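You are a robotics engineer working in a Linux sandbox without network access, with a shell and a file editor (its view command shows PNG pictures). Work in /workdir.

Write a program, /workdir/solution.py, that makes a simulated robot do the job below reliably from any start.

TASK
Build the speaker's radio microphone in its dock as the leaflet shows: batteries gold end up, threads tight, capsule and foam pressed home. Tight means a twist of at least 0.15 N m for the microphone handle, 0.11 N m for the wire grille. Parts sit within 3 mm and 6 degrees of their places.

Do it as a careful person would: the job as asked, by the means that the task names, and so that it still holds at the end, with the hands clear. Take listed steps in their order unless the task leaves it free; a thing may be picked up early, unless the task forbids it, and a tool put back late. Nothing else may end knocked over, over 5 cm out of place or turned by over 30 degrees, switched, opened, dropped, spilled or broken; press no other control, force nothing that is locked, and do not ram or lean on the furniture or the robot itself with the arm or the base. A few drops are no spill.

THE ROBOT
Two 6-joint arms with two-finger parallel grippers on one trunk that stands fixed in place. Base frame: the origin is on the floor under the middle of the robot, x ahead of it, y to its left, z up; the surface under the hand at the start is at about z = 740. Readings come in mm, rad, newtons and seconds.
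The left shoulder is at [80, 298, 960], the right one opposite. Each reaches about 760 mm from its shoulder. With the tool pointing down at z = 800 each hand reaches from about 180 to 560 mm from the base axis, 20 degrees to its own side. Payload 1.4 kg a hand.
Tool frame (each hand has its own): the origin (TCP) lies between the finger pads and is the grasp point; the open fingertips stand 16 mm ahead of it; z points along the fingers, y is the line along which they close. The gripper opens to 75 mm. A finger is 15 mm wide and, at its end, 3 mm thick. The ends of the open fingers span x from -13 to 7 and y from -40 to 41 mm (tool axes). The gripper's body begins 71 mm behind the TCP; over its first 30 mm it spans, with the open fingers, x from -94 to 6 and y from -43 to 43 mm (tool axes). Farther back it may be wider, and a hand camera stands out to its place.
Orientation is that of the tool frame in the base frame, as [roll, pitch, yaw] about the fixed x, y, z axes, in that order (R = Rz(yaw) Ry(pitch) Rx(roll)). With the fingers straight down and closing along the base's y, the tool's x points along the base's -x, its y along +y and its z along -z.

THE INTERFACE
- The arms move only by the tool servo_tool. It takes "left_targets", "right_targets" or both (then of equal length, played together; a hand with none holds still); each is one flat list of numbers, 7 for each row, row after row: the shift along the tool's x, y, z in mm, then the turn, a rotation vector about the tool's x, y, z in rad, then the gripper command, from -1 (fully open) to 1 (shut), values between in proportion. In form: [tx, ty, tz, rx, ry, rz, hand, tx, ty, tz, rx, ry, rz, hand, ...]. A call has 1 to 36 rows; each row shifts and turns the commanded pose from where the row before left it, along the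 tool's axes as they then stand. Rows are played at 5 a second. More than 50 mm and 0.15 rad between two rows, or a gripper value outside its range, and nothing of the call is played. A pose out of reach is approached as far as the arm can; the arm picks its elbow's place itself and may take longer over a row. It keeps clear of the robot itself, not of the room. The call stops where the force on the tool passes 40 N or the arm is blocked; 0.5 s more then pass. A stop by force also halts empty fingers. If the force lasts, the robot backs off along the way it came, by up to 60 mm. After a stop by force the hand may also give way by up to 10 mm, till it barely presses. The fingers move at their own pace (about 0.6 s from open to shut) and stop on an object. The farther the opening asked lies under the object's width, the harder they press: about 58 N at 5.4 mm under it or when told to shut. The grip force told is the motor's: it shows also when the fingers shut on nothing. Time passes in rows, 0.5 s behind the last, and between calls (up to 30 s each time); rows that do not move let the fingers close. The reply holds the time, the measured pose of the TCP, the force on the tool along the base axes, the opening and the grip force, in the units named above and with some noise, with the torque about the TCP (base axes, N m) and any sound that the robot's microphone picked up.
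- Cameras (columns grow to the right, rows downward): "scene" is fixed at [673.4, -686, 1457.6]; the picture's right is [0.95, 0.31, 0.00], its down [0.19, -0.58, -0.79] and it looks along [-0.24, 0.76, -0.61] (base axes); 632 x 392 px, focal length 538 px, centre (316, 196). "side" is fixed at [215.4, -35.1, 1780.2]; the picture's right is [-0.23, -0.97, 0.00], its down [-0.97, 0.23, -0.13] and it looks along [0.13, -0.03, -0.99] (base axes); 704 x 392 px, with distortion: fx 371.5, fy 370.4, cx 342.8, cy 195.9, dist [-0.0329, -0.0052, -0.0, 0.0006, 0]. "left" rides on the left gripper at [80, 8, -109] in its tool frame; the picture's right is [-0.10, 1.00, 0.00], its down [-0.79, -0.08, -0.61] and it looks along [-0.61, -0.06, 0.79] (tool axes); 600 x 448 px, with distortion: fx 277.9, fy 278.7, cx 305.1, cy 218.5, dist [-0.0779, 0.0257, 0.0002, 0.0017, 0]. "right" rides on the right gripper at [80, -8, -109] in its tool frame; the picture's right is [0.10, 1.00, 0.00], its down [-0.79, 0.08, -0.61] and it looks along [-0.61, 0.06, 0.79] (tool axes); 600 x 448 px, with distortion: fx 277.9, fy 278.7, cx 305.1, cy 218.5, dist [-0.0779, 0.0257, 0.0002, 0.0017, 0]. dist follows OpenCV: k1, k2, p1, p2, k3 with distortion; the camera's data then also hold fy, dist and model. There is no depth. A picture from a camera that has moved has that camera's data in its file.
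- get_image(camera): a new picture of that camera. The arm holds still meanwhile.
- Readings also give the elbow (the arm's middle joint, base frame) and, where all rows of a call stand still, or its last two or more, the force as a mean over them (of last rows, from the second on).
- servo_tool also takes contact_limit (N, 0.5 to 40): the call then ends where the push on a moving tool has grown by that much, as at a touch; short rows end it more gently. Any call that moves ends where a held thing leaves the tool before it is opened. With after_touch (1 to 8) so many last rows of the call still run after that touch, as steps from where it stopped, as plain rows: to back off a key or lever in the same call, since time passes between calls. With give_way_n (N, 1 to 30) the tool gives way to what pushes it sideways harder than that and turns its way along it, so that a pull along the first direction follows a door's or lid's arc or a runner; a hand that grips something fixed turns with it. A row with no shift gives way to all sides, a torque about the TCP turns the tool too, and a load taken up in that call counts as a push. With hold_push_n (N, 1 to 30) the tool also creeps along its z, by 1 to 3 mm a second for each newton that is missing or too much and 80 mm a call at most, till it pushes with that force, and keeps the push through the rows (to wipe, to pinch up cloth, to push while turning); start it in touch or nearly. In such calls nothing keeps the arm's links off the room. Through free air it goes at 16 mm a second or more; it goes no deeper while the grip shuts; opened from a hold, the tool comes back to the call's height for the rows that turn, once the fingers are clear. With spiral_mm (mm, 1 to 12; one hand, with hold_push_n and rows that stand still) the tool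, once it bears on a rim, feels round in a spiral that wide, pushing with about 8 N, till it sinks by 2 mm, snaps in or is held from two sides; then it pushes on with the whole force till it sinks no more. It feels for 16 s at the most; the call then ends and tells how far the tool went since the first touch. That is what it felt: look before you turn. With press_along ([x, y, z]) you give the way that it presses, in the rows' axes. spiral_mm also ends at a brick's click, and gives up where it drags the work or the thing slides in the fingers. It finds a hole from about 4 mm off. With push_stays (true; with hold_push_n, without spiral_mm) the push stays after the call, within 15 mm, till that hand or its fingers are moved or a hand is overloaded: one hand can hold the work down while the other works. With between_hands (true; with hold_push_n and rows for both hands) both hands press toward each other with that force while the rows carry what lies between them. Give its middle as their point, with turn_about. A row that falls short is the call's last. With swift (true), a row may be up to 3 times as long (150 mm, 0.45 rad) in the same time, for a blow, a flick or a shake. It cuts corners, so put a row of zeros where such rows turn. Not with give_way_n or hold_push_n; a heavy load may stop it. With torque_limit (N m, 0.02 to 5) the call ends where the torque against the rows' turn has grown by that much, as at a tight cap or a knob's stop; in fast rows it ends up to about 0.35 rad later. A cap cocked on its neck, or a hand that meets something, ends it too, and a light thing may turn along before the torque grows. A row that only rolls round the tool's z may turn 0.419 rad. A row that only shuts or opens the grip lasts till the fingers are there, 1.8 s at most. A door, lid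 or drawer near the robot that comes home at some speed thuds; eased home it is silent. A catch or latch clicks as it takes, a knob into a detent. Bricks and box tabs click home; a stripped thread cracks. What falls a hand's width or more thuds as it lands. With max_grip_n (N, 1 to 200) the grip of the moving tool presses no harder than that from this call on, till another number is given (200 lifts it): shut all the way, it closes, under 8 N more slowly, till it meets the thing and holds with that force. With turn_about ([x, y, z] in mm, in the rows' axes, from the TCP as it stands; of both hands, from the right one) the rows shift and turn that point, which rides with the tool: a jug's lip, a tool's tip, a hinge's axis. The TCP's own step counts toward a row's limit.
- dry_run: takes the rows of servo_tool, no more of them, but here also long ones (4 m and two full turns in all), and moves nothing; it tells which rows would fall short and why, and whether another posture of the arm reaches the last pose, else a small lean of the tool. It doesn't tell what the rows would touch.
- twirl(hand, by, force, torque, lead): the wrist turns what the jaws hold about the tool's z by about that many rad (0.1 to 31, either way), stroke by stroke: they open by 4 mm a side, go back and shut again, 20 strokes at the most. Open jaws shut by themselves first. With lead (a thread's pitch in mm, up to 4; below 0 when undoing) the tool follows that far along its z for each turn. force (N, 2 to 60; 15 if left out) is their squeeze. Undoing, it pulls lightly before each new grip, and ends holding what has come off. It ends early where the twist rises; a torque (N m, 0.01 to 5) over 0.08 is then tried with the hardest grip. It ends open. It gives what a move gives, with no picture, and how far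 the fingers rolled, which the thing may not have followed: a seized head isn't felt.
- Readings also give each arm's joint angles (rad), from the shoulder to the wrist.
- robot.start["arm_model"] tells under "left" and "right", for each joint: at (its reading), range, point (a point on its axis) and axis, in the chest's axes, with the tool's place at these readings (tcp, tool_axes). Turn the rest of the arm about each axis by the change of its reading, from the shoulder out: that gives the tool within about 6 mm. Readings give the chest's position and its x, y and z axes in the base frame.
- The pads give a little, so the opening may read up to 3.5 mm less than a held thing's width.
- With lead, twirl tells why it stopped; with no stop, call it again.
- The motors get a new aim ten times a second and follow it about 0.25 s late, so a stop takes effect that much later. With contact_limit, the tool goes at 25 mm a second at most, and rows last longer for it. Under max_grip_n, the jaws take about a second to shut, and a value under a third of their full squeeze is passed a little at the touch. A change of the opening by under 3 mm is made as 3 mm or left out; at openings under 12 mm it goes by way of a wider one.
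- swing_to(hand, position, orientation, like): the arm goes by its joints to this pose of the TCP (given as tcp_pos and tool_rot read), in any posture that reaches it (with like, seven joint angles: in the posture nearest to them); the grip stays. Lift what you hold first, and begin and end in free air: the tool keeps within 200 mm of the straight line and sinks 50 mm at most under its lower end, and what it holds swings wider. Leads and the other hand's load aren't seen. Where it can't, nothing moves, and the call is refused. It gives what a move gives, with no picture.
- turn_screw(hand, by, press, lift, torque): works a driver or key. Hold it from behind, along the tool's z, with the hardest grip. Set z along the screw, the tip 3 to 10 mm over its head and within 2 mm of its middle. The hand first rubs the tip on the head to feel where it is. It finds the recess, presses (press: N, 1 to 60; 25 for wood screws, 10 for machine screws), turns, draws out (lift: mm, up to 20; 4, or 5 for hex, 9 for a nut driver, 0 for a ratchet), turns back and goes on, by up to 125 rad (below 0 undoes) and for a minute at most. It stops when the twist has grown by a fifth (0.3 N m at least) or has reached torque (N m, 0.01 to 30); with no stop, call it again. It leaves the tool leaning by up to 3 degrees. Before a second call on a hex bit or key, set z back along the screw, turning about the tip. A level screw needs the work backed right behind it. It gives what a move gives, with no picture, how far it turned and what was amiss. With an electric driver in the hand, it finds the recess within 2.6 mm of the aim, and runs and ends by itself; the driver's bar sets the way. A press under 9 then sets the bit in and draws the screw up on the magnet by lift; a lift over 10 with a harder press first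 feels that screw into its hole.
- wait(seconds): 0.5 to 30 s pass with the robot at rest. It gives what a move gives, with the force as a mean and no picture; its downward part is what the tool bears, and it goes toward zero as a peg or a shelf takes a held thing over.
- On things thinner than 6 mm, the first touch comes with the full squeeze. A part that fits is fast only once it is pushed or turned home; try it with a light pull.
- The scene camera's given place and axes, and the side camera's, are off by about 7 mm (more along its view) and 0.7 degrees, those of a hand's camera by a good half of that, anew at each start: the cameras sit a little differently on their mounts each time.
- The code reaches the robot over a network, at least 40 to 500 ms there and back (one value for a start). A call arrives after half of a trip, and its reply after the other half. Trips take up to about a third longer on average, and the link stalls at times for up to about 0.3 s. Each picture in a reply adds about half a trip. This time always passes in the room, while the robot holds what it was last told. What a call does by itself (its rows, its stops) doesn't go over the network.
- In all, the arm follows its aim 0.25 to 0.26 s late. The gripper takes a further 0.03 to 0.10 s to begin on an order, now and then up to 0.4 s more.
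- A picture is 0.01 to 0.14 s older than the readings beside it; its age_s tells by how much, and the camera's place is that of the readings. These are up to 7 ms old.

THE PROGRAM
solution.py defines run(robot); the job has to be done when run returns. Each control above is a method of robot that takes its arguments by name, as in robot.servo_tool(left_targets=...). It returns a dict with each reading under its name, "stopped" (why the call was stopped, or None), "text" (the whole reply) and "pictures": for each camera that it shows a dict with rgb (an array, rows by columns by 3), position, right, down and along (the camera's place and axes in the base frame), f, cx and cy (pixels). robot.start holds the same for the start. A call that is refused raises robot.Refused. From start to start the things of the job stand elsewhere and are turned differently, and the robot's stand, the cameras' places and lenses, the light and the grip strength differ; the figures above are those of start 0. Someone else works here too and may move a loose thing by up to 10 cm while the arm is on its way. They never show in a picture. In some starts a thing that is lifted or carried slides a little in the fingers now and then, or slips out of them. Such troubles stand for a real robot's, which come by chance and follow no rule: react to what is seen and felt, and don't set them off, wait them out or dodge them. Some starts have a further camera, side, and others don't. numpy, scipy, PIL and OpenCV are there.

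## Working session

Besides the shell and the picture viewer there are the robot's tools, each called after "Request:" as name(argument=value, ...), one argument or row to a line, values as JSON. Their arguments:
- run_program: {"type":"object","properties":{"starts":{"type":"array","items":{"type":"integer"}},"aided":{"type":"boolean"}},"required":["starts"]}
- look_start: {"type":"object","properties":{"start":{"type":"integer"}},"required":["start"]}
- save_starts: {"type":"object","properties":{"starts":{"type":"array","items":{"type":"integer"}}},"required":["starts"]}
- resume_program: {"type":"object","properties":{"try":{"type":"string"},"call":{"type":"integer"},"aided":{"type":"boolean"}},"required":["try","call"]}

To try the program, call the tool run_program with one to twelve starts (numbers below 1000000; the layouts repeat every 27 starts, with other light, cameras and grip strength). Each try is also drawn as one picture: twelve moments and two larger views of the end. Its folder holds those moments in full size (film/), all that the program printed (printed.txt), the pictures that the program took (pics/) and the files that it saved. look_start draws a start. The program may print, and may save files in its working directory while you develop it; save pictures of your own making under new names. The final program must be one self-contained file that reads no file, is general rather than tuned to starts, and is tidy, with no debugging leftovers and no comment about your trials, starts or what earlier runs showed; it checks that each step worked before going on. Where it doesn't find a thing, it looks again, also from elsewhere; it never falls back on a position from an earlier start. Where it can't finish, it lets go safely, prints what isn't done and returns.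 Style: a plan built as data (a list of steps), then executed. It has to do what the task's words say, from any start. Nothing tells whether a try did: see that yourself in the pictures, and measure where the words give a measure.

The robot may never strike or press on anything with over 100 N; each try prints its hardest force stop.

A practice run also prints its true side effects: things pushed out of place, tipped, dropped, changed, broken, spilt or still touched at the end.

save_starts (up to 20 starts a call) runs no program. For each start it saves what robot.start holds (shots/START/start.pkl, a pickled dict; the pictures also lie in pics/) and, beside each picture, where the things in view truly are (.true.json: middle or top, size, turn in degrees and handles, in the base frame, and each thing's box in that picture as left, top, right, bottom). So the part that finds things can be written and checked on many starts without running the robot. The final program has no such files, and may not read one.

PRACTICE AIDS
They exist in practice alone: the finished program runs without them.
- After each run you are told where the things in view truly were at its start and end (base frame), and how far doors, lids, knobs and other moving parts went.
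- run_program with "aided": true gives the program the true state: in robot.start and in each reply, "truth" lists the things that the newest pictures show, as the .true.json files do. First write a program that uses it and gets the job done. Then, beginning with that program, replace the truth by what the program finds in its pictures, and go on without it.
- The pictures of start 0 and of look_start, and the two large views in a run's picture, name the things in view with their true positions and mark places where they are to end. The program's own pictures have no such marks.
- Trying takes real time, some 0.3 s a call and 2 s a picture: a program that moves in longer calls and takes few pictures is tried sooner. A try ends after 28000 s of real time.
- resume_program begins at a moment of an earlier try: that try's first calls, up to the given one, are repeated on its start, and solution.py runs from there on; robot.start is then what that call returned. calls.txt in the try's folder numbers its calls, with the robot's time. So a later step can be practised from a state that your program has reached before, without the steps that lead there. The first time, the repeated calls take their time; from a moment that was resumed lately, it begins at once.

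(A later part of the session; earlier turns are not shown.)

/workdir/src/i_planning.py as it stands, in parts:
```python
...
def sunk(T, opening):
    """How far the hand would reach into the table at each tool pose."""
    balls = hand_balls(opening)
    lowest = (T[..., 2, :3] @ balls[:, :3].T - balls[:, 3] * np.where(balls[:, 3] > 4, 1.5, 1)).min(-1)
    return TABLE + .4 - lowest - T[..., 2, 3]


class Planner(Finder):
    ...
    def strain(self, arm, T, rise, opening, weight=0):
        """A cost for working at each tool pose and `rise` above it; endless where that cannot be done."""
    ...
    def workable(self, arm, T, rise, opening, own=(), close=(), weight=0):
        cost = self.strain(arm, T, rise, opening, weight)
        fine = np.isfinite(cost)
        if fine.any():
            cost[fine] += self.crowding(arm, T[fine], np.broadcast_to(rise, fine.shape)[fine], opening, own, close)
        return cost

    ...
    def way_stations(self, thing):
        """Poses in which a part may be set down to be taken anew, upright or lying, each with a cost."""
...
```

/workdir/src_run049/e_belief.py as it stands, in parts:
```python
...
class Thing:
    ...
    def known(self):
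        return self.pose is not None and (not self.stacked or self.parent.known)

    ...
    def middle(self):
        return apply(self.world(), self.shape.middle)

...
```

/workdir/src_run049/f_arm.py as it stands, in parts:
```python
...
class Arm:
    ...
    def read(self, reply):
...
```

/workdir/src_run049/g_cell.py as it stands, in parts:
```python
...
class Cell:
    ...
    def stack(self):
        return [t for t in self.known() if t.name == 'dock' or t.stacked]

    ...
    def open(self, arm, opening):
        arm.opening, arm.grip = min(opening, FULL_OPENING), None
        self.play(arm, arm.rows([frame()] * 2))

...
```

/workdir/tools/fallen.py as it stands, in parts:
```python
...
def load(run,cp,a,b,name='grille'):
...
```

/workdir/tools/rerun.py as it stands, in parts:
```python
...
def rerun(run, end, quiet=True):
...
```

```bash
cd /workdir; cat src/l_job.py; cat tools/aided.py; cat tools/rerun.py; cat tools/dev.py
```

```text
# ---------------------------------------------------------------- the job

# Each part goes to its seat on the host; then the named method sees it home, with those settings.
Step = namedtuple('Step', 'part host seat finish settings', defaults=[{}])
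PLAN = [
    Step('dock', None, None, 'check'),
    Step('barrel', 'dock', (0, 0, 9.3), 'check'),
    Step('battery', 'barrel', (-7.98, 0, 39), 'check'),
    Step('battery', 'barrel', (7.98, 0, 39), 'check'),
    Step('handle', 'barrel', (0, 0, 65.8), 'screw', {'torque': .35}),
    Step('six-sided ring', 'handle', (0, 0, 78.2), 'tamp', {'opening': 35}),
    Step('channel ring', 'handle', (0, 0, 87), 'tamp', {'opening': 35}),
    Step('capsule', 'handle', (0, 0, 96.6), 'press', {'opening': 4}),
    Step('grille', 'handle', (0, 0, 96), 'screw', {'torque': .3}),
    Step('foam', 'grille', (0, 0, 13.5), 'press', {'opening': 22}),
]
TRIES_A_STEP = 7


class Job(Builder):
    def do(self, step, thing):
        if any(arm.load for arm in self.arms):
            raise Setback('a hand is still full')
        if not thing.known:
            raise Setback(f'the {thing.name} is not found')
        if step.host is None:
            site = self.site(thing)
            if norm((site - thing.world())[:2, 3]) > 5:
                self.set_down(self.fetch(thing, Goal(site, 40)), [(site, 0)])
        elif thing.seat is None or not thing.stacked:
            self.place(thing, self.things[PARTS.index(step.host)], frame(step.seat))
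        getattr(self, step.finish)(thing, **step.settings)
        thing.done = True

    def attempt(self, action, *arguments):
        """Runs an action; tells whether it went through, and prints the trouble if not."""
        try:
            action(*arguments)
            return True
        except Exception as trouble:
            print(f'Setback: {trouble}.')
            return False

    def prepare(self):
        views = self.sweep(*SWEEPS[0])
        for _ in range(2):
            self.hunt(views, set(SHAPES))
        if not self.known():
            raise Setback('nothing is found on the table')
        self.measure_field(views)
        self.measure_field(self.survey(views, SWEEPS[1:]))

    def recover(self, thing):
        """Frees the hands, and looks anew at the part and at where the hand was."""
        arm = self.active
        hand = np.r_[arm.world()[:2, 3], TABLE + 20]
        for blind in (False, True, True, True):
            if self.attempt(self.free_hand, arm, blind):
                places = [thing.middle()] if thing.known else []
                if not places or norm((places[0] - hand)[:2]) > 120:
                    places.append(hand)
                if self.attempt(self.review, places):
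                    return
                arm = self.active

    def work(self, plan):
        """Takes the first step that is not done, till all are done or one has failed too often."""
        failures = dict.fromkeys(self.things, 0)
        while undone := [(step, thing) for step, thing in zip(plan, self.things) if not thing.done]:
            step, thing = undone[0]
            if not self.attempt(self.do, step, thing):
                failures[thing] += 1
                if failures[thing] == TRIES_A_STEP:
                    return
                self.recover(thing)

    def execute(self, plan):
        if any(self.attempt(self.prepare) for _ in range(3)):
            self.work(plan)
        for arm in (self.active, self.other(self.active)):
            for _ in range(3):
                if arm.grip:
                    self.attempt(self.free_hand, arm, True)
            self.attempt(self.park, arm)
        undone = [step.part for step, thing in zip(plan, self.things) if not thing.done]
        print('Not done: ' + ', '.join(undone) + '.' if undone else 'The microphone is built.')


def run(robot):
    Job(robot).execute(PLAN)
exec(open('/workdir/tools/dev.py').read())
import traceback
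class Aided(Job):
    def n(s): return len(s.robot.log) - 1 + s.robot.__dict__.get('base', 0)
    def look(s, arm):
        s.view = v = Job.look(s, arm); return v
    def confirm(s, arm, *things):
        s.view = None
        try: return Job.confirm(s, arm, *things)
        finally:
            v = s.view; ts = [t for t in (arm.load, *things) if t]
            print('  [%d] %s w%.1f' % (s.n(), arm.name[0], arm.width), ' '.join('%s:%s' % (t.name[:7], v and v.seen.get(t) and '%.2f/%d/%.1f' % (v.seen[t].score, v.seen[t].count, v.seen[t].share)) for t in ts), end=''); tell(s, s.robot, ts[0]) if ts and ts[0].name in s.robot.T else print()
    def do(s, step, thing):
        v, s.view = getattr(s, 'view', None), None
        checkpoint(s, s.robot, str(s.n())); print('STEP', step.part)
        Job.do(s, step, thing)
    def pick(s, thing, c):
        print('  pick', thing.name, c.arm.name, 'cost %.1f opening %.0f direct %s' % (c.cost, c.opening, c.direct)); return Job.pick(s, thing, c)
    def insert(s, arm, mate, seat, held):
        n = s.n(); print('  insert', arm.load and arm.load.name, 'tip', apply(inv(held()), [0, 0, 15.2]), 'slant %.0f' % np.degrees(np.arccos(-held()[2, 2])))
        try: Job.insert(s, arm, mate, seat, held)
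        finally: print('  inserted after %s%d calls at' % ('' if arm.load else 'T', s.n() - n), (arm.world() @ held() - seat())[:3, 3])
    def screw(s, t, torque):
        try: Job.screw(s, t, torque)
        finally: print('  screwed', t.name, 'turned %.1f' % t.turned)
    def stroke(s, arm, t, path, torque):
        r = Job.stroke(s, arm, t, path, torque); print('   stroke', len(path), 'turned %.1f' % t.turned, r, 'max twist %.2f' % max(x[2].get(arm.name + '_ft_torque', [0] * 3)[2] for x in s.robot.log[-3:])); return r
    def press(s, t, opening):
        n = len(s.robot.log)
        try: Job.press(s, t, opening)
        finally: print('  pressed', t.name, 'heard', s.heard, 'max force %.0f' % max(x[2].get(s.active.name + '_force', [0] * 3)[2] for x in s.robot.log[n - 1:]))
    def survey(s, *a, **k):
        v = Job.survey(s, *a, **k); print('  [%d] survey: %d views, missing %s' % (s.n(), len(v), [t.name for t in s.missing()])); return v
    def attempt(s, action, *a):
        def spied(*a):
            try: action(*a)
            except Setback: raise
            except Exception: print('Traceback ' + traceback.format_exc()[-900:]); raise
        return Job.attempt(s, spied, *a)
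    def review(s, place):
        print('  [%d] review at' % s.n(), place); Job.review(s, place)
mic.Aided = Aided; Aided.__module__ = 'mic'
class Tee:
    def __init__(s): s.f = open('out.txt', 'w', buffering=1); s.o = sys.stdout; s.said = set()
    def write(s, t):
        s.f.write(t)
        if t.startswith(('Setback', 'While', 'Not done', 'The mic', 'Traceback')) and t[:40] not in s.said: s.said.add(t[:40]); s.o.write(t[-150:] + '\n')
    def flush(s): pass
def run(robot):
    sys.stdout = Tee()
    spy = Spy(robot); c = Aided(spy); t0 = time.process_time()
    try: c.execute(PLAN)
    except Exception: print('Traceback ' + traceback.format_exc()[-900:])
    finally: spy.save(); print('calls', len(spy.log), 'cpu %.0f' % (time.process_time() - t0))
# replays a logged aided run through the current code from a checkpoint, up to a call; gives the views
exec(open('/workdir/tools/aided.py').read())
class Stop(BaseException): pass
class Again:
    class Refused(Exception): pass
    def __init__(s, log, i, end, base=0): s.full, s.i, s.end, s.T, s.start = log, i, end, {}, log[i][2]; s.log = log[:i + 1]; s.base = base
    note = Spy.note
    def __getattr__(s, name):
        if name.startswith('_'): raise AttributeError
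        def f(**k):
            if s.i >= s.end: raise Stop
            s.i += 1
            if s.full[s.i][0] != name: print('DIVERGED at', s.i, name, s.full[s.i][0]); raise Stop
            s.log.append(s.full[s.i]); s.note(s.full[s.i][2]); return s.full[s.i][2]
        return f
def rerun(run, end, quiet=True):
    log = pickle.load(open(f'/workdir/runs/{run}/log.pkl', 'rb'))
    cps = sorted(int(f.split('cp_')[1][:-4]) for f in glob.glob(f'/workdir/runs/{run}/cp_*.pkl'))
    base = cps[0] if len(log) <= cps[-1] else 0
    cp = max(c for c in cps if c < end); R = Again(log, cp - base, end - base, base)
    c = restore(f'/workdir/runs/{run}/cp_{cp}.pkl', R); R.base = base; c.views = []
    c.reply = next(r for _, _, r in log[cp - base::-1] if 'left_force' in r)
    look = c.look
    def spy(arm):
        v = look(arm); v.call = c.n(); v.image = draw(v); c.views.append(v); return v
    c.look = spy
    globals()['checkpoint'] = lambda *a: 0
    out = sys.stdout
    if quiet: sys.stdout = open('/tmp/rerun.txt', 'w')
    try: c.work(PLAN)
    except Stop: pass
    finally: sys.stdout = out
    return c
def zoom(v, thing=None, half=110):
    im = v.image
    if thing is None: return im
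    u = np.clip((v.picture.pixel(apply(v.placed(thing), thing.shape.middle)) * 2).astype(int), half, np.array(im.shape[1::-1]) - half)
    return cv2.resize(im[u[1] - half:u[1] + half, u[0] - half:u[0] + half], (440, 440), interpolation=cv2.INTER_CUBIC)
PAL = np.array([(0, 0, 0), (120, 100, 70), (200, 200, 220), (255, 255, 0), (0, 200, 0), (150, 50, 0)], np.uint8)
def zoomc(v, thing, half=110):
    im, v.image = v.image, cv2.resize(PAL[v.picture.classes], None, fx=2, fy=2, interpolation=cv2.INTER_NEAREST); z = zoom(v, thing, half); v.image = im; return z
_checkpoint = checkpoint
def resume(robot, run, call):
    """the cell as it was after that call, now on the live robot"""
    c = rerun(run, call); sys.stdout = Tee(); spy = Spy(robot); spy.base = call; spy.T.update(c.robot.T); c.robot = spy
    del c.look, c.views; globals()['checkpoint'] = _checkpoint
    return c, spy
def guarded(f):
    def run(robot):
        try: f(robot)
        except Exception: print('Traceback ' + traceback.format_exc()[-1200:])
    return run
def go_on(run, call, fix=None):
    """run(robot) that continues the job from a checkpoint"""
    def f(robot):
        sys.stdout = Tee(); spy = Spy(robot); c = restore(f'/workdir/runs/{run}/cp_{call}.pkl', spy)
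        if fix: fix(c)
        try: c.work(PLAN)
        finally: spy.save(); print('calls', len(spy.log))
    return guarded(f)
# development harness: loads src/*.py into one namespace, adds logging and truth helpers
import glob, pickle, time, sys, os
import types
if 'mic' not in sys.modules:
    sys.modules['mic'] = types.ModuleType('mic')
    for _f in sorted(glob.glob('/workdir/%s/*.py' % os.environ.get('SRC', 'src'))): exec(compile(open(_f).read(), _f, 'exec'), sys.modules['mic'].__dict__)
from mic import *
import mic
np.set_printoptions(precision=1, suppress=True, linewidth=170)
LONG = {'microphone dock': 'dock', 'battery barrel': 'barrel', 'slim battery': 'battery', 'six-sided ring': 'six-sided ring', 'channel ring': 'channel ring', 'microphone handle': 'handle', 'microphone capsule': 'capsule', 'wire grille': 'grille', 'foam windscreen': 'foam', 'cell holder': 'cell holder', 'capsule holder': 'capsule holder'}
def tpose(t):
    n = LONG[t['name']]; S = SHAPES[n]; yaw = np.radians(t['yaw'])
    if t['tilt'] < 45: return frame([*t['centre'][:2], t['foot_top_z'][0]]) @ turn(Z, yaw)
    c = np.array(t['centre'], float); c[2] = 740 + S.radius
    return frame(c) @ turn(Z, yaw + np.pi) @ turn(Y, np.pi / 2) @ frame(-S.middle)
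class Spy:
    """wraps the robot; logs every call and reply"""
    def __init__(s, robot):
        s.robot, s.start, s.Refused, s.log, s.T = robot, robot.start, robot.Refused, [('start', {}, robot.start)], {}
        s.note(robot.start)
    def note(s, r):
        t = r.get('truth') or []
        for n in set(x['name'] for x in t):
            if n in LONG: s.T[LONG[n]] = [x for x in t if x['name'] == n]
    def __getattr__(s, name):
        def f(**k):
            r = getattr(s.robot, name)(**k); s.log.append((name, k, r)); s.note(r)
            if r.get('stopped'): print('   [%d] stopped: %s' % (len(s.log) - 1, r['stopped']))
            return r
        return f
    def save(s): pickle.dump(s.log, open('log.pkl', 'wb'))
    def extra(s):
        return ' | '.join(l for l in s.log[-1][2]['text'].split('\n') if not l.startswith(('stops so', 'left_', 'right_', 'chest', 'time', 'left joints', 'right joints')))
class Replay:
    """plays a log back as a robot"""
    class Refused(Exception): pass
    def __init__(s, path): s.log = pickle.load(open(path, 'rb')); s.start = s.log[0][2]; s.i = 0
    def __getattr__(s, name):
        def f(**k):
            s.i += 1; assert s.log[s.i][0] == name, (s.i, name, s.log[s.i][0]); return s.log[s.i][2]
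        return f
def seed(cell, truth, spread=8):
    for t in truth or []:
        if t['name'] in LONG:
            same = [x for x in cell.things if x.name == LONG[t['name']]]; T = tpose(t)
            if any(x.pose is not None and (len(same) == 1 or norm(x.world()[:3, 3] - T[:3, 3]) < 35) for x in same): continue
            for x in same:
                if x.pose is None: x.lay(T, spread, .05); break
def draw(view, s=2, g=.7):
    pic = view.picture; im = cv2.resize((255 * (pic.rgb / 255.) ** g).astype(np.uint8), None, fx=s, fy=s, interpolation=cv2.INTER_CUBIC)
    for t in view.bodies:
        if not t.known or t.name == 'palm': continue
        o = view.outline(*view.setting(t), 3.5)
        if o:
            for u in o.pixels: cv2.circle(im, tuple(np.round((u + .5) * s - .5).astype(int)), 1, (255, 0, 255), -1)
    return im
def save(im, path): cv2.imwrite(path, im[..., ::-1])
def sheet(ims, cols, path):
    h = max(i.shape[0] for i in ims); w = max(i.shape[1] for i in ims); S = np.zeros(((len(ims) + cols - 1) // cols * h, cols * w, 3), np.uint8)
    for n, i in enumerate(ims): S[n // cols * h:n // cols * h + i.shape[0], n % cols * w:n % cols * w + i.shape[1]] = i
    save(S, path)
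def replay_views(path, seeding=True):
    """feeds a log's readings and pictures through the estimator (no grasps)"""
    R = Replay(path); c = Cell(R); seed(c, R.start.get('truth'))
    for i, (name, k, r) in enumerate(R.log[1:], 1):
        if name == 'get_image':
            if k['camera'] not in ('left', 'right'): continue
            R.i = i - 1; v = c.look(c.arms[k['camera'] == 'right']); yield c, v, r; seed(c, r.get('truth'))
        elif 'left_tcp_pos' in r:
            for a in c.arms: a.read(r)

def checkpoint(c, spy, tag):
    r, c.robot, rep, c.reply = c.robot, None, c.reply, None; c.calls = len(spy.log) - 1 + spy.__dict__.get('base', 0)
    pickle.dump(c, open(f'cp_{tag}.pkl', 'wb')); c.robot, c.reply = r, rep
    print(f'== checkpoint {tag} at call {c.calls}')
def restore(path, spy, calls=None):
    c = pickle.load(open(path, 'rb')); c.robot = spy; spy.base = calls or c.calls; c.reply = spy.start
    for t in c.things: t.shape = SHAPES[t.name]; t.__dict__.setdefault('snapped', False); t.__dict__.setdefault('sighted', False); t.__dict__.setdefault('stops', []); t.__dict__.setdefault('failed_grasps', [])
    c.dock, c.parts = c.things[0], c.things[:10]
    for a in c.arms:
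        a.__dict__.setdefault('adrift', False); a.__dict__.setdefault('woods', [])
        if isinstance(spy, Spy) and a.name + '_force' in spy.start and np.abs(np.array(spy.start[a.name + '_joint angles'])[JOINTS] - a.reading).max() > .05: print('Traceback RESUME DIVERGED', a.name)
        for k, f in a.fingers.items(): f.shape = FINGERS[k]
    return c
def part(c, n, i=0): return [t for t in c.things if t.name == n][i]
def tell(c, spy, *things):
    for t in things:
        if t.name not in spy.T: continue
        W = t.world(); x = min(spy.T[t.name], key=lambda x: norm(x['centre'] - t.middle()))
        print(' est %s t%.1f y%.0f | %s t%s y%s z%s' % (t.middle(), np.degrees(np.arccos(min(1, W[2, 2]))), np.degrees(np.arctan2(W[1, 0], W[0, 0])), x['centre'], x['tilt'], x['yaw'], x['foot_top_z']))
def scores(v): return ' '.join('%s %.2f' % (t.name[:7], f.score) for t, f in v.seen.items() if f)

def tr(spy, *names): return ' '.join('%s %s z%s t%s y%.0f' % (n[:4], x['centre'][:2], x['foot_top_z'][0], x['tilt'], x['yaw']) for n in names for x in spy.T.get(n, []))
```

```bash
cd /workdir; ls runs | tail -15; grep -v checkpoint runs/049_start55/out.txt | cut -c1-200 | head -70
```

```text
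048_start34
048_start37
049_start54
049_start55
049_start56
049_start58
049_start59
049_start62
049_start63
049_start66
049_start67
049_start68
049_start69
049_start70
050_start54
  [32] survey: 14 views, missing []
STEP dock
  pick dock right cost 14.2 opening 75 direct True
  [34] r w74.9 dock:0.71/458/1.0 est [ 671.6 -134.   754.8] t0.1 y32 | [669.0, -142.0, 755.0] t0 y-149.0 z[740.0, 770.0]
  [38] r w74.9 dock:0.68/408/1.0 est [ 671.6 -133.9  754.9] t0.2 y32 | [669.0, -142.0, 755.0] t0 y-149.0 z[740.0, 770.0]
   [40] stopped: stopped in row 10 (right hand): the arm was blocked; the commanded pose is now the measured one
Setback: the right arm was stopped: stopped in row 10 (right hand): the arm was blocked; the commanded pose is now the measured one.
  [45] r w60.7 dock:0.71/418/0.9 est [ 610.6 -183.8  796.5] t6.5 y121 | [607.0, -190.0, 796.0] t6 y-61.0 z[773.0, 820.0]
  [51] r w74.6 dock:0.77/489/1.0 est [ 613.2 -184.8  754.9] t0.2 y118 | [610.0, -192.0, 755.0] t0 y-62.0 z[740.0, 770.0]
  [51] review at [array([ 613.2, -184.8,  754.9])]
  [57] survey: 3 views, missing []
STEP dock
  pick dock right cost 3.0 opening 75 direct True
  [59] r w74.6 dock:0.76/536/1.0 est [ 613.1 -185.5  754.6] t0.2 y118 | [610.0, -192.0, 755.0] t0 y-62.0 z[740.0, 770.0]
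  [62] r w74.6 dock:0.76/464/1.0 est [ 613.2 -185.3  754.6] t0.2 y118 | [610.0, -192.0, 755.0] t0 y-62.0 z[740.0, 770.0]
  [65] r w61.4 dock:0.76/452/0.9 est [ 610.4 -186.9  788. ] t0.6 y118 | [607.0, -193.0, 787.0] t0 y-62.0 z[772.0, 803.0]
  [67] r w61.4 dock:0.68/452/0.9 est [ 408.6 -326.4  795.9] t0.2 y60 | [405.0, -331.0, 796.0] t1 y-120.0 z[780.0, 812.0]
  [73] r w74.9 dock:0.70/518/0.9 est [ 410.2 -327.5  754.9] t0.1 y61 | [407.0, -332.0, 755.0] t0 y-120.0 z[740.0, 770.0]
  [74] r w74.9 dock:0.71/518/0.9 est [ 410.2 -327.4  754.9] t0.2 y61 | [407.0, -332.0, 755.0] t0 y-120.0 z[740.0, 770.0]
STEP barrel
  pick barrel left cost 13.5 opening 56 direct False
  [77] l w55.9 barrel:0.90/221/1.0 est [553.1 187.2 778.4] t0.1 y15 | [555.0, 180.0, 778.0] t0 y-165.0 z[740.0, 817.0]
  [81] l w55.9 barrel:0.88/287/1.0 est [553.2 187.1 778.4] t0.2 y15 | [555.0, 180.0, 778.0] t0 y-165.0 z[740.0, 817.0]
  [84] l w35.0 barrel:0.88/255/0.9 est [553.7 186.3 828.3] t0.4 y16 | [555.0, 179.0, 828.0] t0 y-165.0 z[789.0, 866.0]
  [87] l w35.0 barrel:0.87/256/0.9 est [402.3   1.4 810. ] t0.6 y-120 | [403.0, -3.0, 810.0] t0 y60.0 z[771.0, 848.0]
  [94] l w52.1 barrel:0.87/225/1.0 est [404.7   0.3 778.4] t0.1 y-120 | [405.0, -5.0, 778.0] t0 y60.0 z[740.0, 817.0]
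  pick barrel right cost 1.0 opening 56 direct True
  [97] r w55.9 barrel:0.88/230/1.0 est [404.6   0.5 778.5] t0.0 y-120 | [405.0, -5.0, 778.0] t0 y60.0 z[740.0, 817.0]
  [101] r w55.9 barrel:0.86/289/1.0 est [404.5   0.4 778.4] t0.0 y-120 | [405.0, -5.0, 778.0] t0 y60.0 z[740.0, 817.0]
  [104] r w35.0 barrel:0.85/258/0.9 est [405.2   0.4 828.1] t0.1 y-119 | [406.0, -5.0, 828.0] t0 y60.0 z[789.0, 867.0]
  [106] r w35.0 barrel:0.76/261/0.9 dock:0.68/396/0.8 est [ 409.1 -325.7  826.9] t0.1 y-119 | [406.0, -330.0, 828.0] t0 y57.0 z[789.0, 866.0]
  insert barrel tip [-0.   0.1 38.5] slant 0
  [109] r w35.0 barrel:0.79/260/0.9 dock:0.65/398/0.7 est [ 410.5 -327.5  812.2] t0.2 y-119 | [407.0, -332.0, 813.0] t0 y57.0 z[774.0, 851.0]
  [115] r w35.0 barrel:0.80/258/0.9 dock:0.65/392/0.7 est [ 409.9 -327.5  811.3] t0.3 y-119 | [406.0, -331.0, 812.0] t0 y57.0 z[773.0, 850.0]
  [122] r w35.0 barrel:0.80/258/0.9 dock:0.68/393/0.7 est [ 410.1 -327.5  811.8] t0.1 y-119 | [407.0, -332.0, 812.0] t0 y57.0 z[774.0, 851.0]
  [129] r w35.0 barrel:0.80/261/0.9 dock:0.67/394/0.7 est [ 409.8 -327.4  812.4] t0.4 y-120 | [406.0, -331.0, 813.0] t0 y57.0 z[774.0, 851.0]
  inserted after 28 calls at [ 0.7 -0.3 17. ]
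Setback: the part does not go in.
Setback: the barrel cannot be put there as it is held.
Setback: the barrel cannot be put there as it is held.
Setback: the barrel cannot be put there as it is held.
Setback: the barrel cannot be put there as it is held.
STEP barrel
Setback: a hand is still full.
Setback: the barrel cannot be put there as it is held.
Setback: the barrel cannot be put there as it is held.
Setback: the barrel cannot be put there as it is held.
Setback: the barrel cannot be put there as it is held.
STEP barrel
Setback: a hand is still full.
Setback: the barrel cannot be put there as it is held.
Setback: the barrel cannot be put there as it is held.
Setback: the barrel cannot be put there as it is held.
Setback: the barrel cannot be put there as it is held.
STEP barrel
Setback: a hand is still full.
Setback: the barrel cannot be put there as it is held.
Setback: the barrel cannot be put there as it is held.
Setback: the barrel cannot be put there as it is held.
Setback: the barrel cannot be put there as it is held.
STEP barrel
Setback: a hand is still full.
Setback: the barrel cannot be put there as it is held.
Setback: the barrel cannot be put there as it is held.
Setback: the barrel cannot be put there as it is held.
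Setback: the barrel cannot be put there as it is held.
STEP barrel
Setback: a hand is still full.
Setback: the barrel cannot be put there as it is held.
Setback: the barrel cannot be put there as it is held.
```

```bash
cd /workdir; cat tools/smoke.py; cat tools/summ.py; cat tools/ed.py; cat tools/calls.py; cat tools/peek.py
```

```text
# offline smoke test of the planner on a saved state; run before every batch
exec(open('/workdir/tools/aided.py').read())
import ast, builtins
class R: start = {}
cps = sorted(glob.glob('/workdir/runs/048_start33/cp_*.pkl'), key=lambda f: int(f.split('cp_')[1][:-4]))
for k, (st, f) in enumerate(zip(PLAN, cps)):
    c = restore(f, R()); t = c.things[k]; t0 = time.process_time()
    if st.host is None: goal = Goal(c.site(t), 40)
    else: goal = Goal(raised(c.things[PARTS.index(st.host)].world() @ frame(st.seat), MATES[t.name].release), 30)
    ch, sts = c.choose(t, goal); c.choose(t); c.way_stations(t)
    if k in (2, 5): c.hindrance(t, goal, 30); c.best_shove(t); c.detours(t, goal)
    print(t.name[:6], '%.1f' % ch.cost, ch.direct, '%.0fs' % (time.process_time() - t0), end=' | ')
src = '\n'.join(open(f).read() for f in sorted(glob.glob('/workdir/src/*.py'))); tree = ast.parse(src)
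stored = {n.id for n in ast.walk(tree) if isinstance(n, ast.Name) and not isinstance(n.ctx, ast.Load)} | {a.arg for a in ast.walk(tree) if isinstance(a, ast.arg)} | {n.name for n in ast.walk(tree) if isinstance(n, ast.ExceptHandler)}
loaded = {n.id for n in ast.walk(tree) if isinstance(n, ast.Name) and isinstance(n.ctx, ast.Load)}
attrs = {n.attr for n in ast.walk(tree) if isinstance(n, ast.Attribute)}
print('\nundefined', loaded - stored - set(vars(mic)) - set(vars(builtins)), 'unused', [n for n in vars(mic) if n not in loaded and not n.startswith('__') and n not in ('run', 'Aided')], [n.name for n in ast.walk(tree) if isinstance(n, ast.FunctionDef) and n.name not in loaded | attrs and not n.name.startswith('__') and "'%s'" % n.name not in src])
selfs = {n.attr for n in ast.walk(tree) if isinstance(n, ast.Attribute) and isinstance(n.value, ast.Name) and n.value.id == 'self' and isinstance(n.ctx, ast.Load)}
print('unknown self.', selfs - {n.attr for n in ast.walk(tree) if isinstance(n, ast.Attribute) and isinstance(n.ctx, ast.Store)} - {n.name for n in ast.walk(tree) if isinstance(n, ast.FunctionDef)})
# one short report per run folder: python3 tools/summ.py 033
import sys, glob, re
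for d in sorted(glob.glob(f'/workdir/runs/{sys.argv[1]}*')):
    try: L = open(d + '/out.txt').read().split('\n')
    except OSError: continue
    out = []
    for l in L:
        if l.startswith('STEP'): out.append('|' + l[5:9])
        elif l.startswith('  pick'): out.append('p' + l.split(' cost')[0].split()[-1][0] + ('' if l.endswith('True') else '*'))
        elif l.startswith('  inserted'): out.append('i' + l.split()[2])
        elif l.startswith('  screwed'): out.append('s' + l.split()[-1])
        elif l.startswith('  pressed'): out.append('P' + l.split()[-1] + ('snap' if 'snap' in l else '-'))
        elif 'survey:' in l: out.append('v' + l.split('survey: ')[1].split()[0] + ('' if l.endswith('[]') else l.split('missing ')[1]))
        elif l.startswith(('Setback', 'While', 'Not done', 'The mic', 'Traceback', 'calls')): out.append('<<' + l.replace('Setback: ', '')[:70] + '>>')
    print(d.split('/')[-1], ' '.join(out))
def _p(f): return '/workdir/'+f if '/' in f else f'/workdir/src/{f}.py'
def sub(f,a,b):
    f=_p(f); s=open(f).read(); assert s.count(a)==1,(f,s.count(a),a); open(f,'w').write(s.replace(a,b))
def between(f,a,z,b):
    """replaces from a up to (not including) z"""
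    f=_p(f); s=open(f).read(); assert s.count(a)==1,(f,s.count(a),a); i=s.index(a); j=s.index(z,i+1) if z else len(s); open(f,'w').write(s[:i]+b+s[j:])
exec(open('/workdir/tools/dev.py').read())
run, a, b = sys.argv[1], int(sys.argv[2]), int(sys.argv[3])
log = pickle.load(open(f'/workdir/runs/{run}/log.pkl', 'rb'))
for i in range(a, b + 1):
    n, k, r = log[i]
    if n == 'get_image': print(i, 'img', ' '.join('%s %s t%d' % (t['name'][-8:], t['centre'], t['tilt']) for t in r['truth'] if LONG.get(t['name']) in sys.argv[4:])); continue
    h = k.get('hand') or next((x[:-8] for x in k if x.endswith('_targets')), 'left'); R = np.reshape(k.get(h + '_targets', np.zeros(7)), (-1, 7))
    print(i, n[:5], h[0], len(R), 'sum', R[:, :3].sum(0), 'pos', np.array(r[h + '_tcp_pos']), 'F', np.array(r[h + '_force']), 'w', r[h + '_gripper_width'], 'q', np.round(np.array(r[h + '_joint angles'])[JOINTS], 2).tolist(), r['stopped'] or '')
# crops round a true thing in a run's pictures: peek.py RUN name first last [size]
exec(open('/workdir/tools/dev.py').read())
def crops(run,name,a,b,half=45,out=260,most=8):
    log=pickle.load(open(f'/workdir/runs/{run}/log.pkl','rb')); ims=[]
    for i,(n,k,r) in enumerate(log):
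        if n=='get_image' and a<=i<=b:
            d=r['pictures'][k['camera']]; p=Picture(d,[])
            for t in r['truth']:
                if LONG.get(t['name'])==name:
                    C=frame(d['position'],np.transpose([d['right'],d['down'],d['along']])); Q=apply(inv(C),np.array(t['centre'],float)); u=p.pixel(Q)
                    if p.inside(u,20) and len(ims)<most:
                        h=int(half*p.focal[0]/Q[2])+22; im=cv2.getRectSubPix((255*(p.rgb/255.)**.7).astype(np.uint8),(2*h,2*h),tuple(map(float,u)))
                        im=cv2.resize(im,(out,out),interpolation=cv2.INTER_CUBIC); cv2.putText(im,'%d t%d y%d'%(i,t['tilt'],t['yaw']),(3,14),0,.5,(255,255,0),1); ims.append(im)
    return ims
if __name__=='__main__':
    ims=[]
    for a in sys.argv[1:]:
        run,name,i,j,*m=a.split(','); ims+=crops(run,name,int(i),int(j),30,300,int(m[0]) if m else 5)
    sheet(ims,5,'/workdir/view/a.png')
```

```bash
cd /workdir; cat > /tmp/d1.py <<'EOF'
exec(open('/workdir/tools/rerun.py').read())
c = rerun('049_start55', 134)
arm = c.arms[1]; t = arm.load
print(t.name, t.pose, arm.width, c.low, c.high)
for x in c.known(): print(x.name, x.middle())
st = c.way_stations(t)
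for p, cost in st: print(p[:3,3], p[2,2], cost)
poses = np.concatenate([pose @ SPINS for pose, _ in st])
T = poses @ inv(t.pose)
print('sunk', sunk(T, arm.width+8).min())
print(np.isfinite(c.strain(arm, T, 40, arm.width+8)).sum(), np.isfinite(c.workable(arm, T, 40, arm.width+8, [t], c.stack())).sum())
EOF
SRC=src_run049 python3 /tmp/d1.py; tail -5 /tmp/rerun.txt
```

```text
barrel [[ 0.2 -1.  -0.   0.1]
 [-1.  -0.2 -0.   0.3]
 [ 0.   0.  -1.  53.7]
 [ 0.   0.   0.   1. ]] 35.0 [ 399.1 -384. ] [727.6 294. ]
dock [ 409.8 -327.6  754.7]
barrel [ 410.6 -327.6  804.6]
battery [ 396.1 -254.4  764.9]
battery [ 552.1 -268.8  764.9]
handle [438.8 -97.9 759.6]
six-sided ring [648.3  75.5 743.9]
channel ring [ 515.  -139.   744.1]
capsule [418.1  64.7 751.3]
grille [ 513.  -302.2  763.7]
foam [ 683.5 -318.3  763.8]
cell holder [496.8  69.3 752.5]
capsule holder [ 499.6 -216.7  747.5]
[439.3 241.  740. ] 1.0 0.0
[400.9 241.  758. ] 2.220446049250313e-16 10.0
[412.1 213.8 758. ] 2.220446049250313e-16 10.0
[439.3 202.6 758. ] 2.220446049250313e-16 10.0
[466.4 213.8 758. ] 2.220446049250313e-16 10.0
[477.7 241.  758. ] 2.220446049250313e-16 10.0
[466.4 268.2 758. ] 2.220446049250313e-16 10.0
[439.3 279.4 758. ] 2.220446049250313e-16 10.0
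[412.1 268.2 758. ] 2.220446049250313e-16 10.0
[511.3 241.  740. ] 1.0 0.0
[472.9 241.  758. ] 2.220446049250313e-16 10.0
[484.1 213.8 758. ] 2.220446049250313e-16 10.0
[511.3 202.6 758. ] 2.220446049250313e-16 10.0
[538.4 213.8 758. ] 2.220446049250313e-16 10.0
[549.7 241.  758. ] 2.220446049250313e-16 10.0
[538.4 268.2 758. ] 2.220446049250313e-16 10.0
[511.3 279.4 758. ] 2.220446049250313e-16 10.0
[484.1 268.2 758. ] 2.220446049250313e-16 10.0
[403.3 145.  740. ] 1.0 2.000159358395198
[364.9 145.  758. ] 2.220446049250313e-16 12.000159358395198
[376.1 117.8 758. ] 2.220446049250313e-16 12.000159358395198
[403.3 106.6 758. ] 2.220446049250313e-16 12.000159358395198
[430.4 117.8 758. ] 2.220446049250313e-16 12.000159358395198
[441.7 145.  758. ] 2.220446049250313e-16 12.000159358395198
[430.4 172.2 758. ] 2.220446049250313e-16 12.000159358395198
[403.3 183.4 758. ] 2.220446049250313e-16 12.000159358395198
[376.1 172.2 758. ] 2.220446049250313e-16 12.000159358395198
[583.3 241.  740. ] 1.0 0.0
[607.3 -95.  740. ] 1.0 0.3791456680677783
[ 607.3 -191.   740. ] 1.0 0.07535670990326082
[607.3 -23.  740. ] 1.0 0.6142107707649783
[607.3 169.  740. ] 1.0 0.8496391453677994
sunk -37.98908709869443
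0 0
  [115] r w35.0 barrel:0.80/258/0.9 dock:0.65/392/0.7 est [ 409.9 -327.5  811.3] t0.3 y-119 | [406.0, -331.0, 812.0] t0 y57.0 z[773.0, 850.0]
  [122] r w35.0 barrel:0.80/258/0.9 dock:0.68/393/0.7 est [ 410.1 -327.5  811.8] t0.1 y-119 | [407.0, -332.0, 812.0] t0 y57.0 z[774.0, 851.0]
  [129] r w35.0 barrel:0.80/261/0.9 dock:0.67/394/0.7 est [ 409.8 -327.4  812.4] t0.4 y-120 | [406.0, -331.0, 813.0] t0 y57.0 z[774.0, 851.0]
  inserted after 28 calls at [ 0.7 -0.3 17. ]
Setback: the part does not go in.
```

```bash
cd /workdir; grep -v checkpoint runs/049_start54/out.txt | cut -c1-190 | sed -n '/STEP handle/,$p' | head -60; python3 tools/calls.py 049_start54 136 146 handle | cut -c1-220
```

```text
STEP handle
  pick handle right cost 12.1 opening 58 direct True
  [124] r w57.9 handle:0.71/245/1.0 est [288.5 200.  759.6] t89.7 y-19 | [303.0, 207.0, 760.0] t89 y-19.0 z[739.0, 780.0]
  [130] r w57.9 handle:0.60/287/1.0 est [288.3 199.9 759.6] t89.6 y-19 | [303.0, 207.0, 760.0] t89 y-19.0 z[739.0, 780.0]
  [134] r w38.1 handle:0.78/252/0.9 est [286.2 198.2 796.4] t90.0 y67 | [301.0, 205.0, 796.0] t89 y24.0 z[776.0, 817.0]
  [137] r w38.1 handle:0.76/259/0.9 dock:None est [321.6 375.5 912. ] t0.2 y-89 | [336.0, 383.0, 912.0] t0 y-89.0 z[860.0, 965.0]
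  insert handle tip [-6.   1.6 44. ] slant 90
   [139] stopped: stopped in row 1 (right hand): the arm was blocked; the commanded pose is now the measured one
  inserted after 2 calls at [-2.4 -3.2 16.2]
Setback: the right arm was stopped: stopped in row 1 (right hand): the arm was blocked; the commanded pose is now the measured one.
  [144] r w38.1 handle:0.84/255/0.9 est [ 427.7 -220.9  799. ] t90.1 y-89 | [443.0, -214.0, 799.0] t90 y-91.0 z[774.0, 824.0]
  [150] r w54.1 handle:0.90/250/1.0 est [ 426.5 -219.5  759. ] t90.0 y-90 | [441.0, -212.0, 760.0] t89 y-96.0 z[738.0, 781.0]
  [150] review at [array([ 426.5, -219.5,  759. ]), array([321.4, 365.4, 760. ])]
  [163] survey: 6 views, missing []
STEP handle
  pick handle right cost 5.4 opening 58 direct True
  [166] r w57.9 handle:0.93/182/1.0 est [ 426.4 -219.3  759.4] t89.9 y-90 | [441.0, -212.0, 760.0] t89 y-96.0 z[738.0, 781.0]
  [169] r w57.9 handle:0.82/239/1.0 est [ 426.5 -219.3  759.4] t90.0 y-90 | [441.0, -212.0, 760.0] t89 y-96.0 z[738.0, 781.0]
  [173] r w38.1 handle:0.76/229/0.9 est [ 425.8 -218.2  809. ] t92.3 y-81 | [440.0, -210.0, 808.0] t90 y-92.0 z[787.0, 830.0]
  [176] r w38.1 handle:0.69/228/0.9 dock:None est [322.8 377.6 912.2] t0.3 y-89 | [338.0, 383.0, 912.0] t2 y-100.0 z[859.0, 966.0]
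  insert handle tip [-15.6   4.1  63.3] slant 77
  [181] r w38.1 handle:0.71/228/0.9 dock:None est [326.4 376.2 899.3] t0.2 y-90 | [340.0, 382.0, 899.0] t3 y-100.0 z[846.0, 953.0]
  [184] r w38.1 handle:0.72/229/0.9 dock:None est [325.5 375.7 884.1] t0.1 y-90 | [339.0, 382.0, 884.0] t2 y-100.0 z[831.0, 938.0]
  [194] r w38.1 handle:0.74/228/0.9 dock:None est [325.5 373.6 878.8] t1.0 y-90 | [340.0, 380.0, 879.0] t0 y-99.0 z[826.0, 932.0]
   [195] stopped: stopped in row 3 (right hand): the arm was blocked; the commanded pose is now the measured one
  inserted after 19 calls at [-0.4 -3.9  9.6]
Setback: the right arm was stopped: stopped in row 3 (right hand): the arm was blocked; the commanded pose is now the measured one.
   [196] stopped: stopped in row 8 (right hand): the arm was blocked; the commanded pose is now the measured one
Setback: the right arm was stopped: stopped in row 8 (right hand): the arm was blocked; the commanded pose is now the measured one.
   [197] stopped: stopped in row 6 (right hand): the arm was blocked; the commanded pose is now the measured one
Setback: the right arm was stopped: stopped in row 6 (right hand): the arm was blocked; the commanded pose is now the measured one.
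   [198] stopped: stopped in row 6 (right hand): the arm was blocked; the commanded pose is now the measured one
Setback: the right arm was stopped: stopped in row 6 (right hand): the arm was blocked; the commanded pose is now the measured one.
   [199] stopped: stopped in row 7 (right hand): the arm was blocked; the commanded pose is now the measured one
Setback: the right arm was stopped: stopped in row 7 (right hand): the arm was blocked; the commanded pose is now the measured one.
STEP handle
Setback: a hand is still full.
   [200] stopped: stopped in row 8 (right hand): the arm was blocked; the commanded pose is now the measured one
Setback: the right arm was stopped: stopped in row 8 (right hand): the arm was blocked; the commanded pose is now the measured one.
  [210] r w54.1 handle:0.84/187/1.0 est [292.  -49.3 759. ] t89.9 y-91 | [306.0, -45.0, 760.0] t89 y-92.0 z[732.0, 788.0]
  [210] review at [array([292. , -49.3, 759. ]), array([319.3, 368.6, 760. ])]
  [223] survey: 6 views, missing []
STEP handle
  pick handle right cost 5.4 opening 58 direct True
  [226] r w57.9 handle:0.85/185/1.0 est [291.6 -48.9 759.4] t89.8 y-92 | [306.0, -45.0, 760.0] t89 y-92.0 z[732.0, 788.0]
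  [229] r w57.9 handle:0.76/240/1.0 est [291.6 -48.9 759.4] t89.8 y-92 | [306.0, -45.0, 760.0] t89 y-92.0 z[732.0, 788.0]
  [232] r w38.1 handle:0.81/214/0.9 est [290.2 -48.5 805.9] t90.3 y-90 | [305.0, -45.0, 806.0] t90 y-91.0 z[778.0, 834.0]
  [235] r w38.1 handle:0.76/215/0.9 dock:None est [329.2 378.  908.6] t0.3 y-90 | [342.0, 381.0, 909.0] t1 y-71.0 z[856.0, 962.0]
  insert handle tip [-14.6   3.9  64.4] slant 76
  [239] r w38.1 handle:0.78/217/0.9 dock:None est [327.4 378.1 896.6] t0.2 y-90 | [340.0, 381.0, 897.0] t1 y-71.0 z[844.0, 950.0]
  [242] r w38.1 handle:0.77/215/0.9 dock:None est [326.9 379.2 883.9] t0.2 y-90 | [340.0, 382.0, 884.0] t1 y-71.0 z[831.0, 937.0]
  inserted after 8 calls at [-0.3 -1.8  2.1]
  [250] l w52.2 handle:0.84/208/1.0 est [327.8 377.8 870.8] t0.5 y-90 | [339.0, 382.0, 871.0] t0 y-71.0 z[819.0, 924.0]
   stroke 41 turned 4.2 False max twist 0.04
   stroke 41 turned 8.4 False max twist 0.03
   [270] stopped: stopped in row 4 (left hand): the torque grew by the amount asked; the commanded pose is now the measured one
   stroke 41 turned 12.6 False max twist 0.01
   [276] stopped: stopped in row 4 (left hand): the torque grew by the amount asked; the commanded pose is now the measured one
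   stroke 41 turned 12.9 True max twist 0.37
  [286] l w52.2 handle:0.79/186/0.9 est [328.  378.5 867.5] t0.6 y-90 | [340.0, 382.0, 867.0] t0 y-89.0 z[815.0, 920.0]
136 servo r 8 sum [128.4 -11.  -11.2] pos [318.  376.1 936. ] F [-0.4  0.  -0.8] w 38.1 q [1.16, 1.13, 1.16, -0.81, 1.43, 0.14] 
137 img e handle [336.0, 383.0, 912.0] t0
138 servo r 2 sum [12.6 -7.8  0.3] pos [321.8 376.  913.1] F [-0.3 -1.7 -0.5] w 38.1 q [1.16, 1.18, 1.14, -0.82, 1.43, 0.14] 
139 servo r 1 sum [-20.6   3.8   3.4] pos [319.7 376.2 907.6] F [ 0.4  0.4 -1. ] w 38.1 q [1.16, 1.18, 1.14, -0.8, 1.43, 0.14] stopped in row 1 (right hand): the arm was blocked; the commanded pose is now the measured on
140 servo r 5 sum [-56.5   4.3   7.1] pos [322.4 376.1 950.2] F [ 0.2  2.8 -3.1] w 38.1 q [1.16, 1.11, 1.15, -0.78, 1.42, 0.14] 
141 swing r 1 sum [0. 0. 0.] pos [321.6 375.8 943.9] F [ 0.6  1.4 -2.1] w 38.1 q [1.16, 1.11, 1.15, -0.77, 1.42, 0.14] 
142 servo r 36 sum [  82.5 -477.1 -144.7] pos [509.  -53.2 849.1] F [ 1.4  0.1 -1.7] w 38.1 q [0.47, 0.72, 1.41, 0.51, 1.54, 0.26] 
143 servo r 16 sum [  87.3 -154.9   14. ] pos [ 434.4 -211.   807.9] F [0.7 0.1 0. ] w 38.1 q [0.2, 0.69, 1.59, 0.8, 1.58, 0.32] 
144 img e handle [443.0, -214.0, 799.0] t90
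145 servo r 2 sum [ 3.8 -0.5 32.6] pos [ 432.5 -211.7  775.4] F [ 0.3  1.7 -0.9] w 38.1 q [0.2, 0.74, 1.65, 0.7, 1.58, 0.32] 
146 servo r 3 sum [ 0.7  1.3 10.2] pos [ 432.6 -210.8  768.2] F [-0.8 -0.1  1.8] w 38.1 q [0.2, 0.76, 1.65, 0.68, 1.58, 0.32] 
```

```bash
cd /workdir; ls runs/050_start54 runs/050_start54/film runs/050_start54/pics; cat runs/050_start54/printed.txt | head -40; cat solution.py
```

```text
runs/050_start54:
calls.txt
film
film.png
printed.txt
solution.py

runs/050_start54/film:
00_0s.png
01_20s.png
02_32s.png
03_52s.png
04_99s.png
05_126s.png
06_147s.png
07_173s.png
08_203s.png
09_246s.png
10_279s.png
11_322s.png
[321.5, 376.1, 913.0]
DRY every row is in reach
[40, 0, 0]
DRY every row is in reach
[-40, 0, 0]
DRY every row is in reach
[0, 40, 0]
DRY every row is in reach
[0, -40, 0]
DRY every row is in reach
[0, 0, 40]
DRY every row is in reach
[0, 0, -40]
DRY every row is in reach
stopped in row 1 (right hand): the arm was blocked; the commanded pose is now the measured one [320.5, 375.7, 906.3]
import pickle, numpy as np
def run(robot):
    log = pickle.load(open('/workdir/runs/049_start54/log.pkl', 'rb'))
    rows = log[139][1]['right_targets']
    def dry(r): print('DRY', robot.dry_run(right_targets=r)['text'][-400:])
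    print(robot.start['right_tcp_pos'])
    dry(rows)
    for d in ([40, 0, 0], [-40, 0, 0], [0, 40, 0], [0, -40, 0], [0, 0, 40], [0, 0, -40]): print(d); dry([*d, 0, 0, 0, 1])
    r = robot.servo_tool(right_targets=rows); print(r['stopped'], r['right_tcp_pos'])ls: cannot access 'runs/050_start54/pics': No such file or directory
```

```bash
cd /workdir; python3 tools/calls.py 049_start54 190 203 handle | cut -c1-200; python3 - <<'EOF'
import pickle, numpy as np
log = pickle.load(open('/workdir/runs/049_start54/log.pkl', 'rb'))
for i in (138,139,195,196,199,200,201):
    r = log[i][2]; print(i, r['right_elbow'], r['left_elbow'], r['left_tcp_pos'], r['left_joint angles'], r['right_tool_rot'])
print(log[139][1]); print(log[139][2]['text'])
print(log[0][2]['arm_model']['left']['range'], log[0][2]['arm_model']['right']['range'])
EOF
```

```text
190 servo r 7 sum [-58.6   6.8  -2.9] pos [325.  389.4 926.4] F [ 0.1  1.5 -1.8] w 38.1 q [1.17, 1.17, 0.88, -0.35, 1.44, 0.1] 
191 servo r 3 sum [ 0.7  0.5 -0.8] pos [324.4 389.1 925.8] F [ 1.6  1.4 -2.1] w 38.1 q [1.17, 1.17, 0.88, -0.35, 1.44, 0.1] 
192 servo r 3 sum [-1.3  0.5 -0.3] pos [324.5 388.4 925.9] F [ 0.3  2.1 -2.2] w 38.1 q [1.17, 1.17, 0.89, -0.34, 1.44, 0.1] 
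193 servo r 3 sum [-5.2  0.9  0.5] pos [323.5 388.3 926.5] F [ 0.8  2.  -1.4] w 38.1 q [1.17, 1.16, 0.88, -0.32, 1.44, 0.1] 
194 img e handle [340.0, 380.0, 879.0] t0
195 servo r 3 sum [-6.2  1.6  1.1] pos [323.2 387.9 924.4] F [ 0.2 -0.2 -0.2] w 38.1 q [1.17, 1.17, 0.88, -0.31, 1.43, 0.1] stopped in row 3 (right hand): the arm was blocked; the commanded pose is no
196 servo r 8 sum [-60.3   8.4  -5.5] pos [321.6 384.9 945.8] F [ 0.2  0.2 -1.4] w 38.1 q [1.17, 1.12, 0.87, -0.24, 1.43, 0.1] stopped in row 8 (right hand): the arm was blocked; the commanded pose is
197 servo r 6 sum [-50.    7.6  -5.5] pos [320.8 383.5 960.6] F [-0.4 -0.2 -0.7] w 38.1 q [1.17, 1.1, 0.85, -0.19, 1.42, 0.1] stopped in row 6 (right hand): the arm was blocked; the commanded pose is 
198 servo r 6 sum [-49.8   7.6  -6.1] pos [319.7 380.6 975.9] F [-0.1  0.4 -1. ] w 38.1 q [1.17, 1.07, 0.84, -0.15, 1.42, 0.1] stopped in row 6 (right hand): the arm was blocked; the commanded pose is
199 servo r 7 sum [-49.5   7.8  -6.9] pos [318.6 379.4 992.8] F [ 0.3 -0.5 -1.6] w 38.1 q [1.17, 1.05, 0.79, -0.08, 1.42, 0.1] stopped in row 7 (right hand): the arm was blocked; the commanded pose is
200 servo r 8 sum [-49.2   7.9  -7.7] pos [ 317.8  378.4 1009.1] F [ 0.4  0.1 -1. ] w 38.1 q [1.17, 1.05, 0.74, -0.02, 1.41, 0.1] stopped in row 8 (right hand): the arm was blocked; the commanded pose
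201 servo r 10 sum [-31.2   5.5  -3.8] pos [ 316.8  378.6 1038.7] F [-0.8 -2.5 -2.1] w 38.1 q [1.17, 1.04, 0.66, 0.04, 1.41, 0.1] 
202 swing r 1 sum [0. 0. 0.] pos [ 316.4  377.1 1033.3] F [-0.9  0.7 -1.4] w 38.1 q [1.17, 1.04, 0.66, 0.06, 1.41, 0.1] 
203 servo r 36 sum [ 225.3 -363.1  -97.6] pos [322.6 -20.  865.1] F [-0.4  0.  -0.8] w 38.1 q [0.68, 0.72, 1.35, 1.18, 1.43, 0.77] 
138 [165.0, -58.0, 1061.2] [79.0, 323.0, 1224.0] [209.0, 501.2, 1012.6] [-0.894, 0.038, 0.0, 1.649, 1.398, 1.621, -0.038] [1.06, 1.417, 2.367]
139 [165.0, -58.0, 1061.2] [79.0, 323.0, 1224.0] [208.9, 501.2, 1012.4] [-0.894, 0.038, 0.0, 1.649, 1.398, 1.621, -0.038] [1.208, 1.426, 2.518]
195 [162.9, -58.0, 1064.0] [82.0, 327.1, 1223.8] [210.6, 502.2, 1010.8] [-0.888, 0.056, 0.0, 1.641, 1.401, 1.627, -0.026] [2.491, 1.37, -2.494]
196 [161.0, -63.1, 1075.0] [82.0, 327.1, 1223.8] [210.7, 502.2, 1010.8] [-0.888, 0.056, 0.0, 1.641, 1.401, 1.627, -0.026] [2.525, 1.356, -2.456]
199 [158.0, -71.0, 1090.0] [82.0, 327.1, 1223.8] [210.7, 502.2, 1010.9] [-0.888, 0.056, 0.0, 1.641, 1.401, 1.627, -0.026] [2.553, 1.342, -2.418]
200 [158.2, -71.9, 1092.1] [82.0, 327.1, 1223.8] [210.7, 502.2, 1010.9] [-0.888, 0.056, 0.0, 1.641, 1.401, 1.627, -0.026] [2.562, 1.337, -2.406]
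201 [157.0, -72.8, 1093.8] [82.0, 327.1, 1223.8] [210.7, 502.2, 1010.9] [-0.888, 0.056, 0.0, 1.641, 1.401, 1.627, -0.026] [2.501, 1.365, -2.459]
{'right_targets': [-20.552417797436533, 3.812965928251174, 3.4460224287465735, -0.013216919403470617, -0.029559912927994657, -0.015923346960131687, 1.0]}
time: 318.4
left_tcp_pos: [208.9, 501.2, 1012.4]
left_tool_rot: [3.09, 0.052, -2.286]
left_force: [-0.4, -0.3, 0.0]
left_ft_torque: [0.02, 0.0, 0.01]
left_gripper_width: 21.1
left_grip_force: 0.0
left_joint angles: [-0.894, 0.038, 0.0, 1.649, 1.398, 1.621, -0.038]
left_elbow: [79.0, 323.0, 1224.0]
right_tcp_pos: [319.7, 376.2, 907.6]
right_tool_rot: [1.208, 1.426, 2.518]
right_force: [0.4, 0.4, -1.0]
right_ft_torque: [0.01, 0.02, 0.02]
right_gripper_width: 38.1
right_grip_force: 58.1
right_joint angles: [1.162, 1.176, 0.0, 1.141, -0.799, 1.426, 0.143]
right_elbow: [165.0, -58.0, 1061.2]
right joints allow a turn about the tool's z of: [1.92, -2.094]
chest position: [-0.1, 0.1, 959.9]
chest axes: [[1.0, 0.0, 0.0], [0.0, 1.0, 0.0], [0.0, 0.0, 1.0]]
stops so far: 1
stopped in row 1 (right hand): the arm was blocked; the commanded pose is now the measured one
[[-2.58309, 3.01942], [-1.53589, 2.05949], [0.0, 0.0], [0.03491, 3.05433], [-1.53589, 1.53589], [0.03491, 3.10669], [-2.05949, 2.05949]] [[-2.58309, 3.01942], [-1.53589, 2.05949], [0.0, 0.0], [0.03491, 3.05433], [-1.53589, 1.53589], [0.03491, 3.10669], [-2.05949, 2.05949]]
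```

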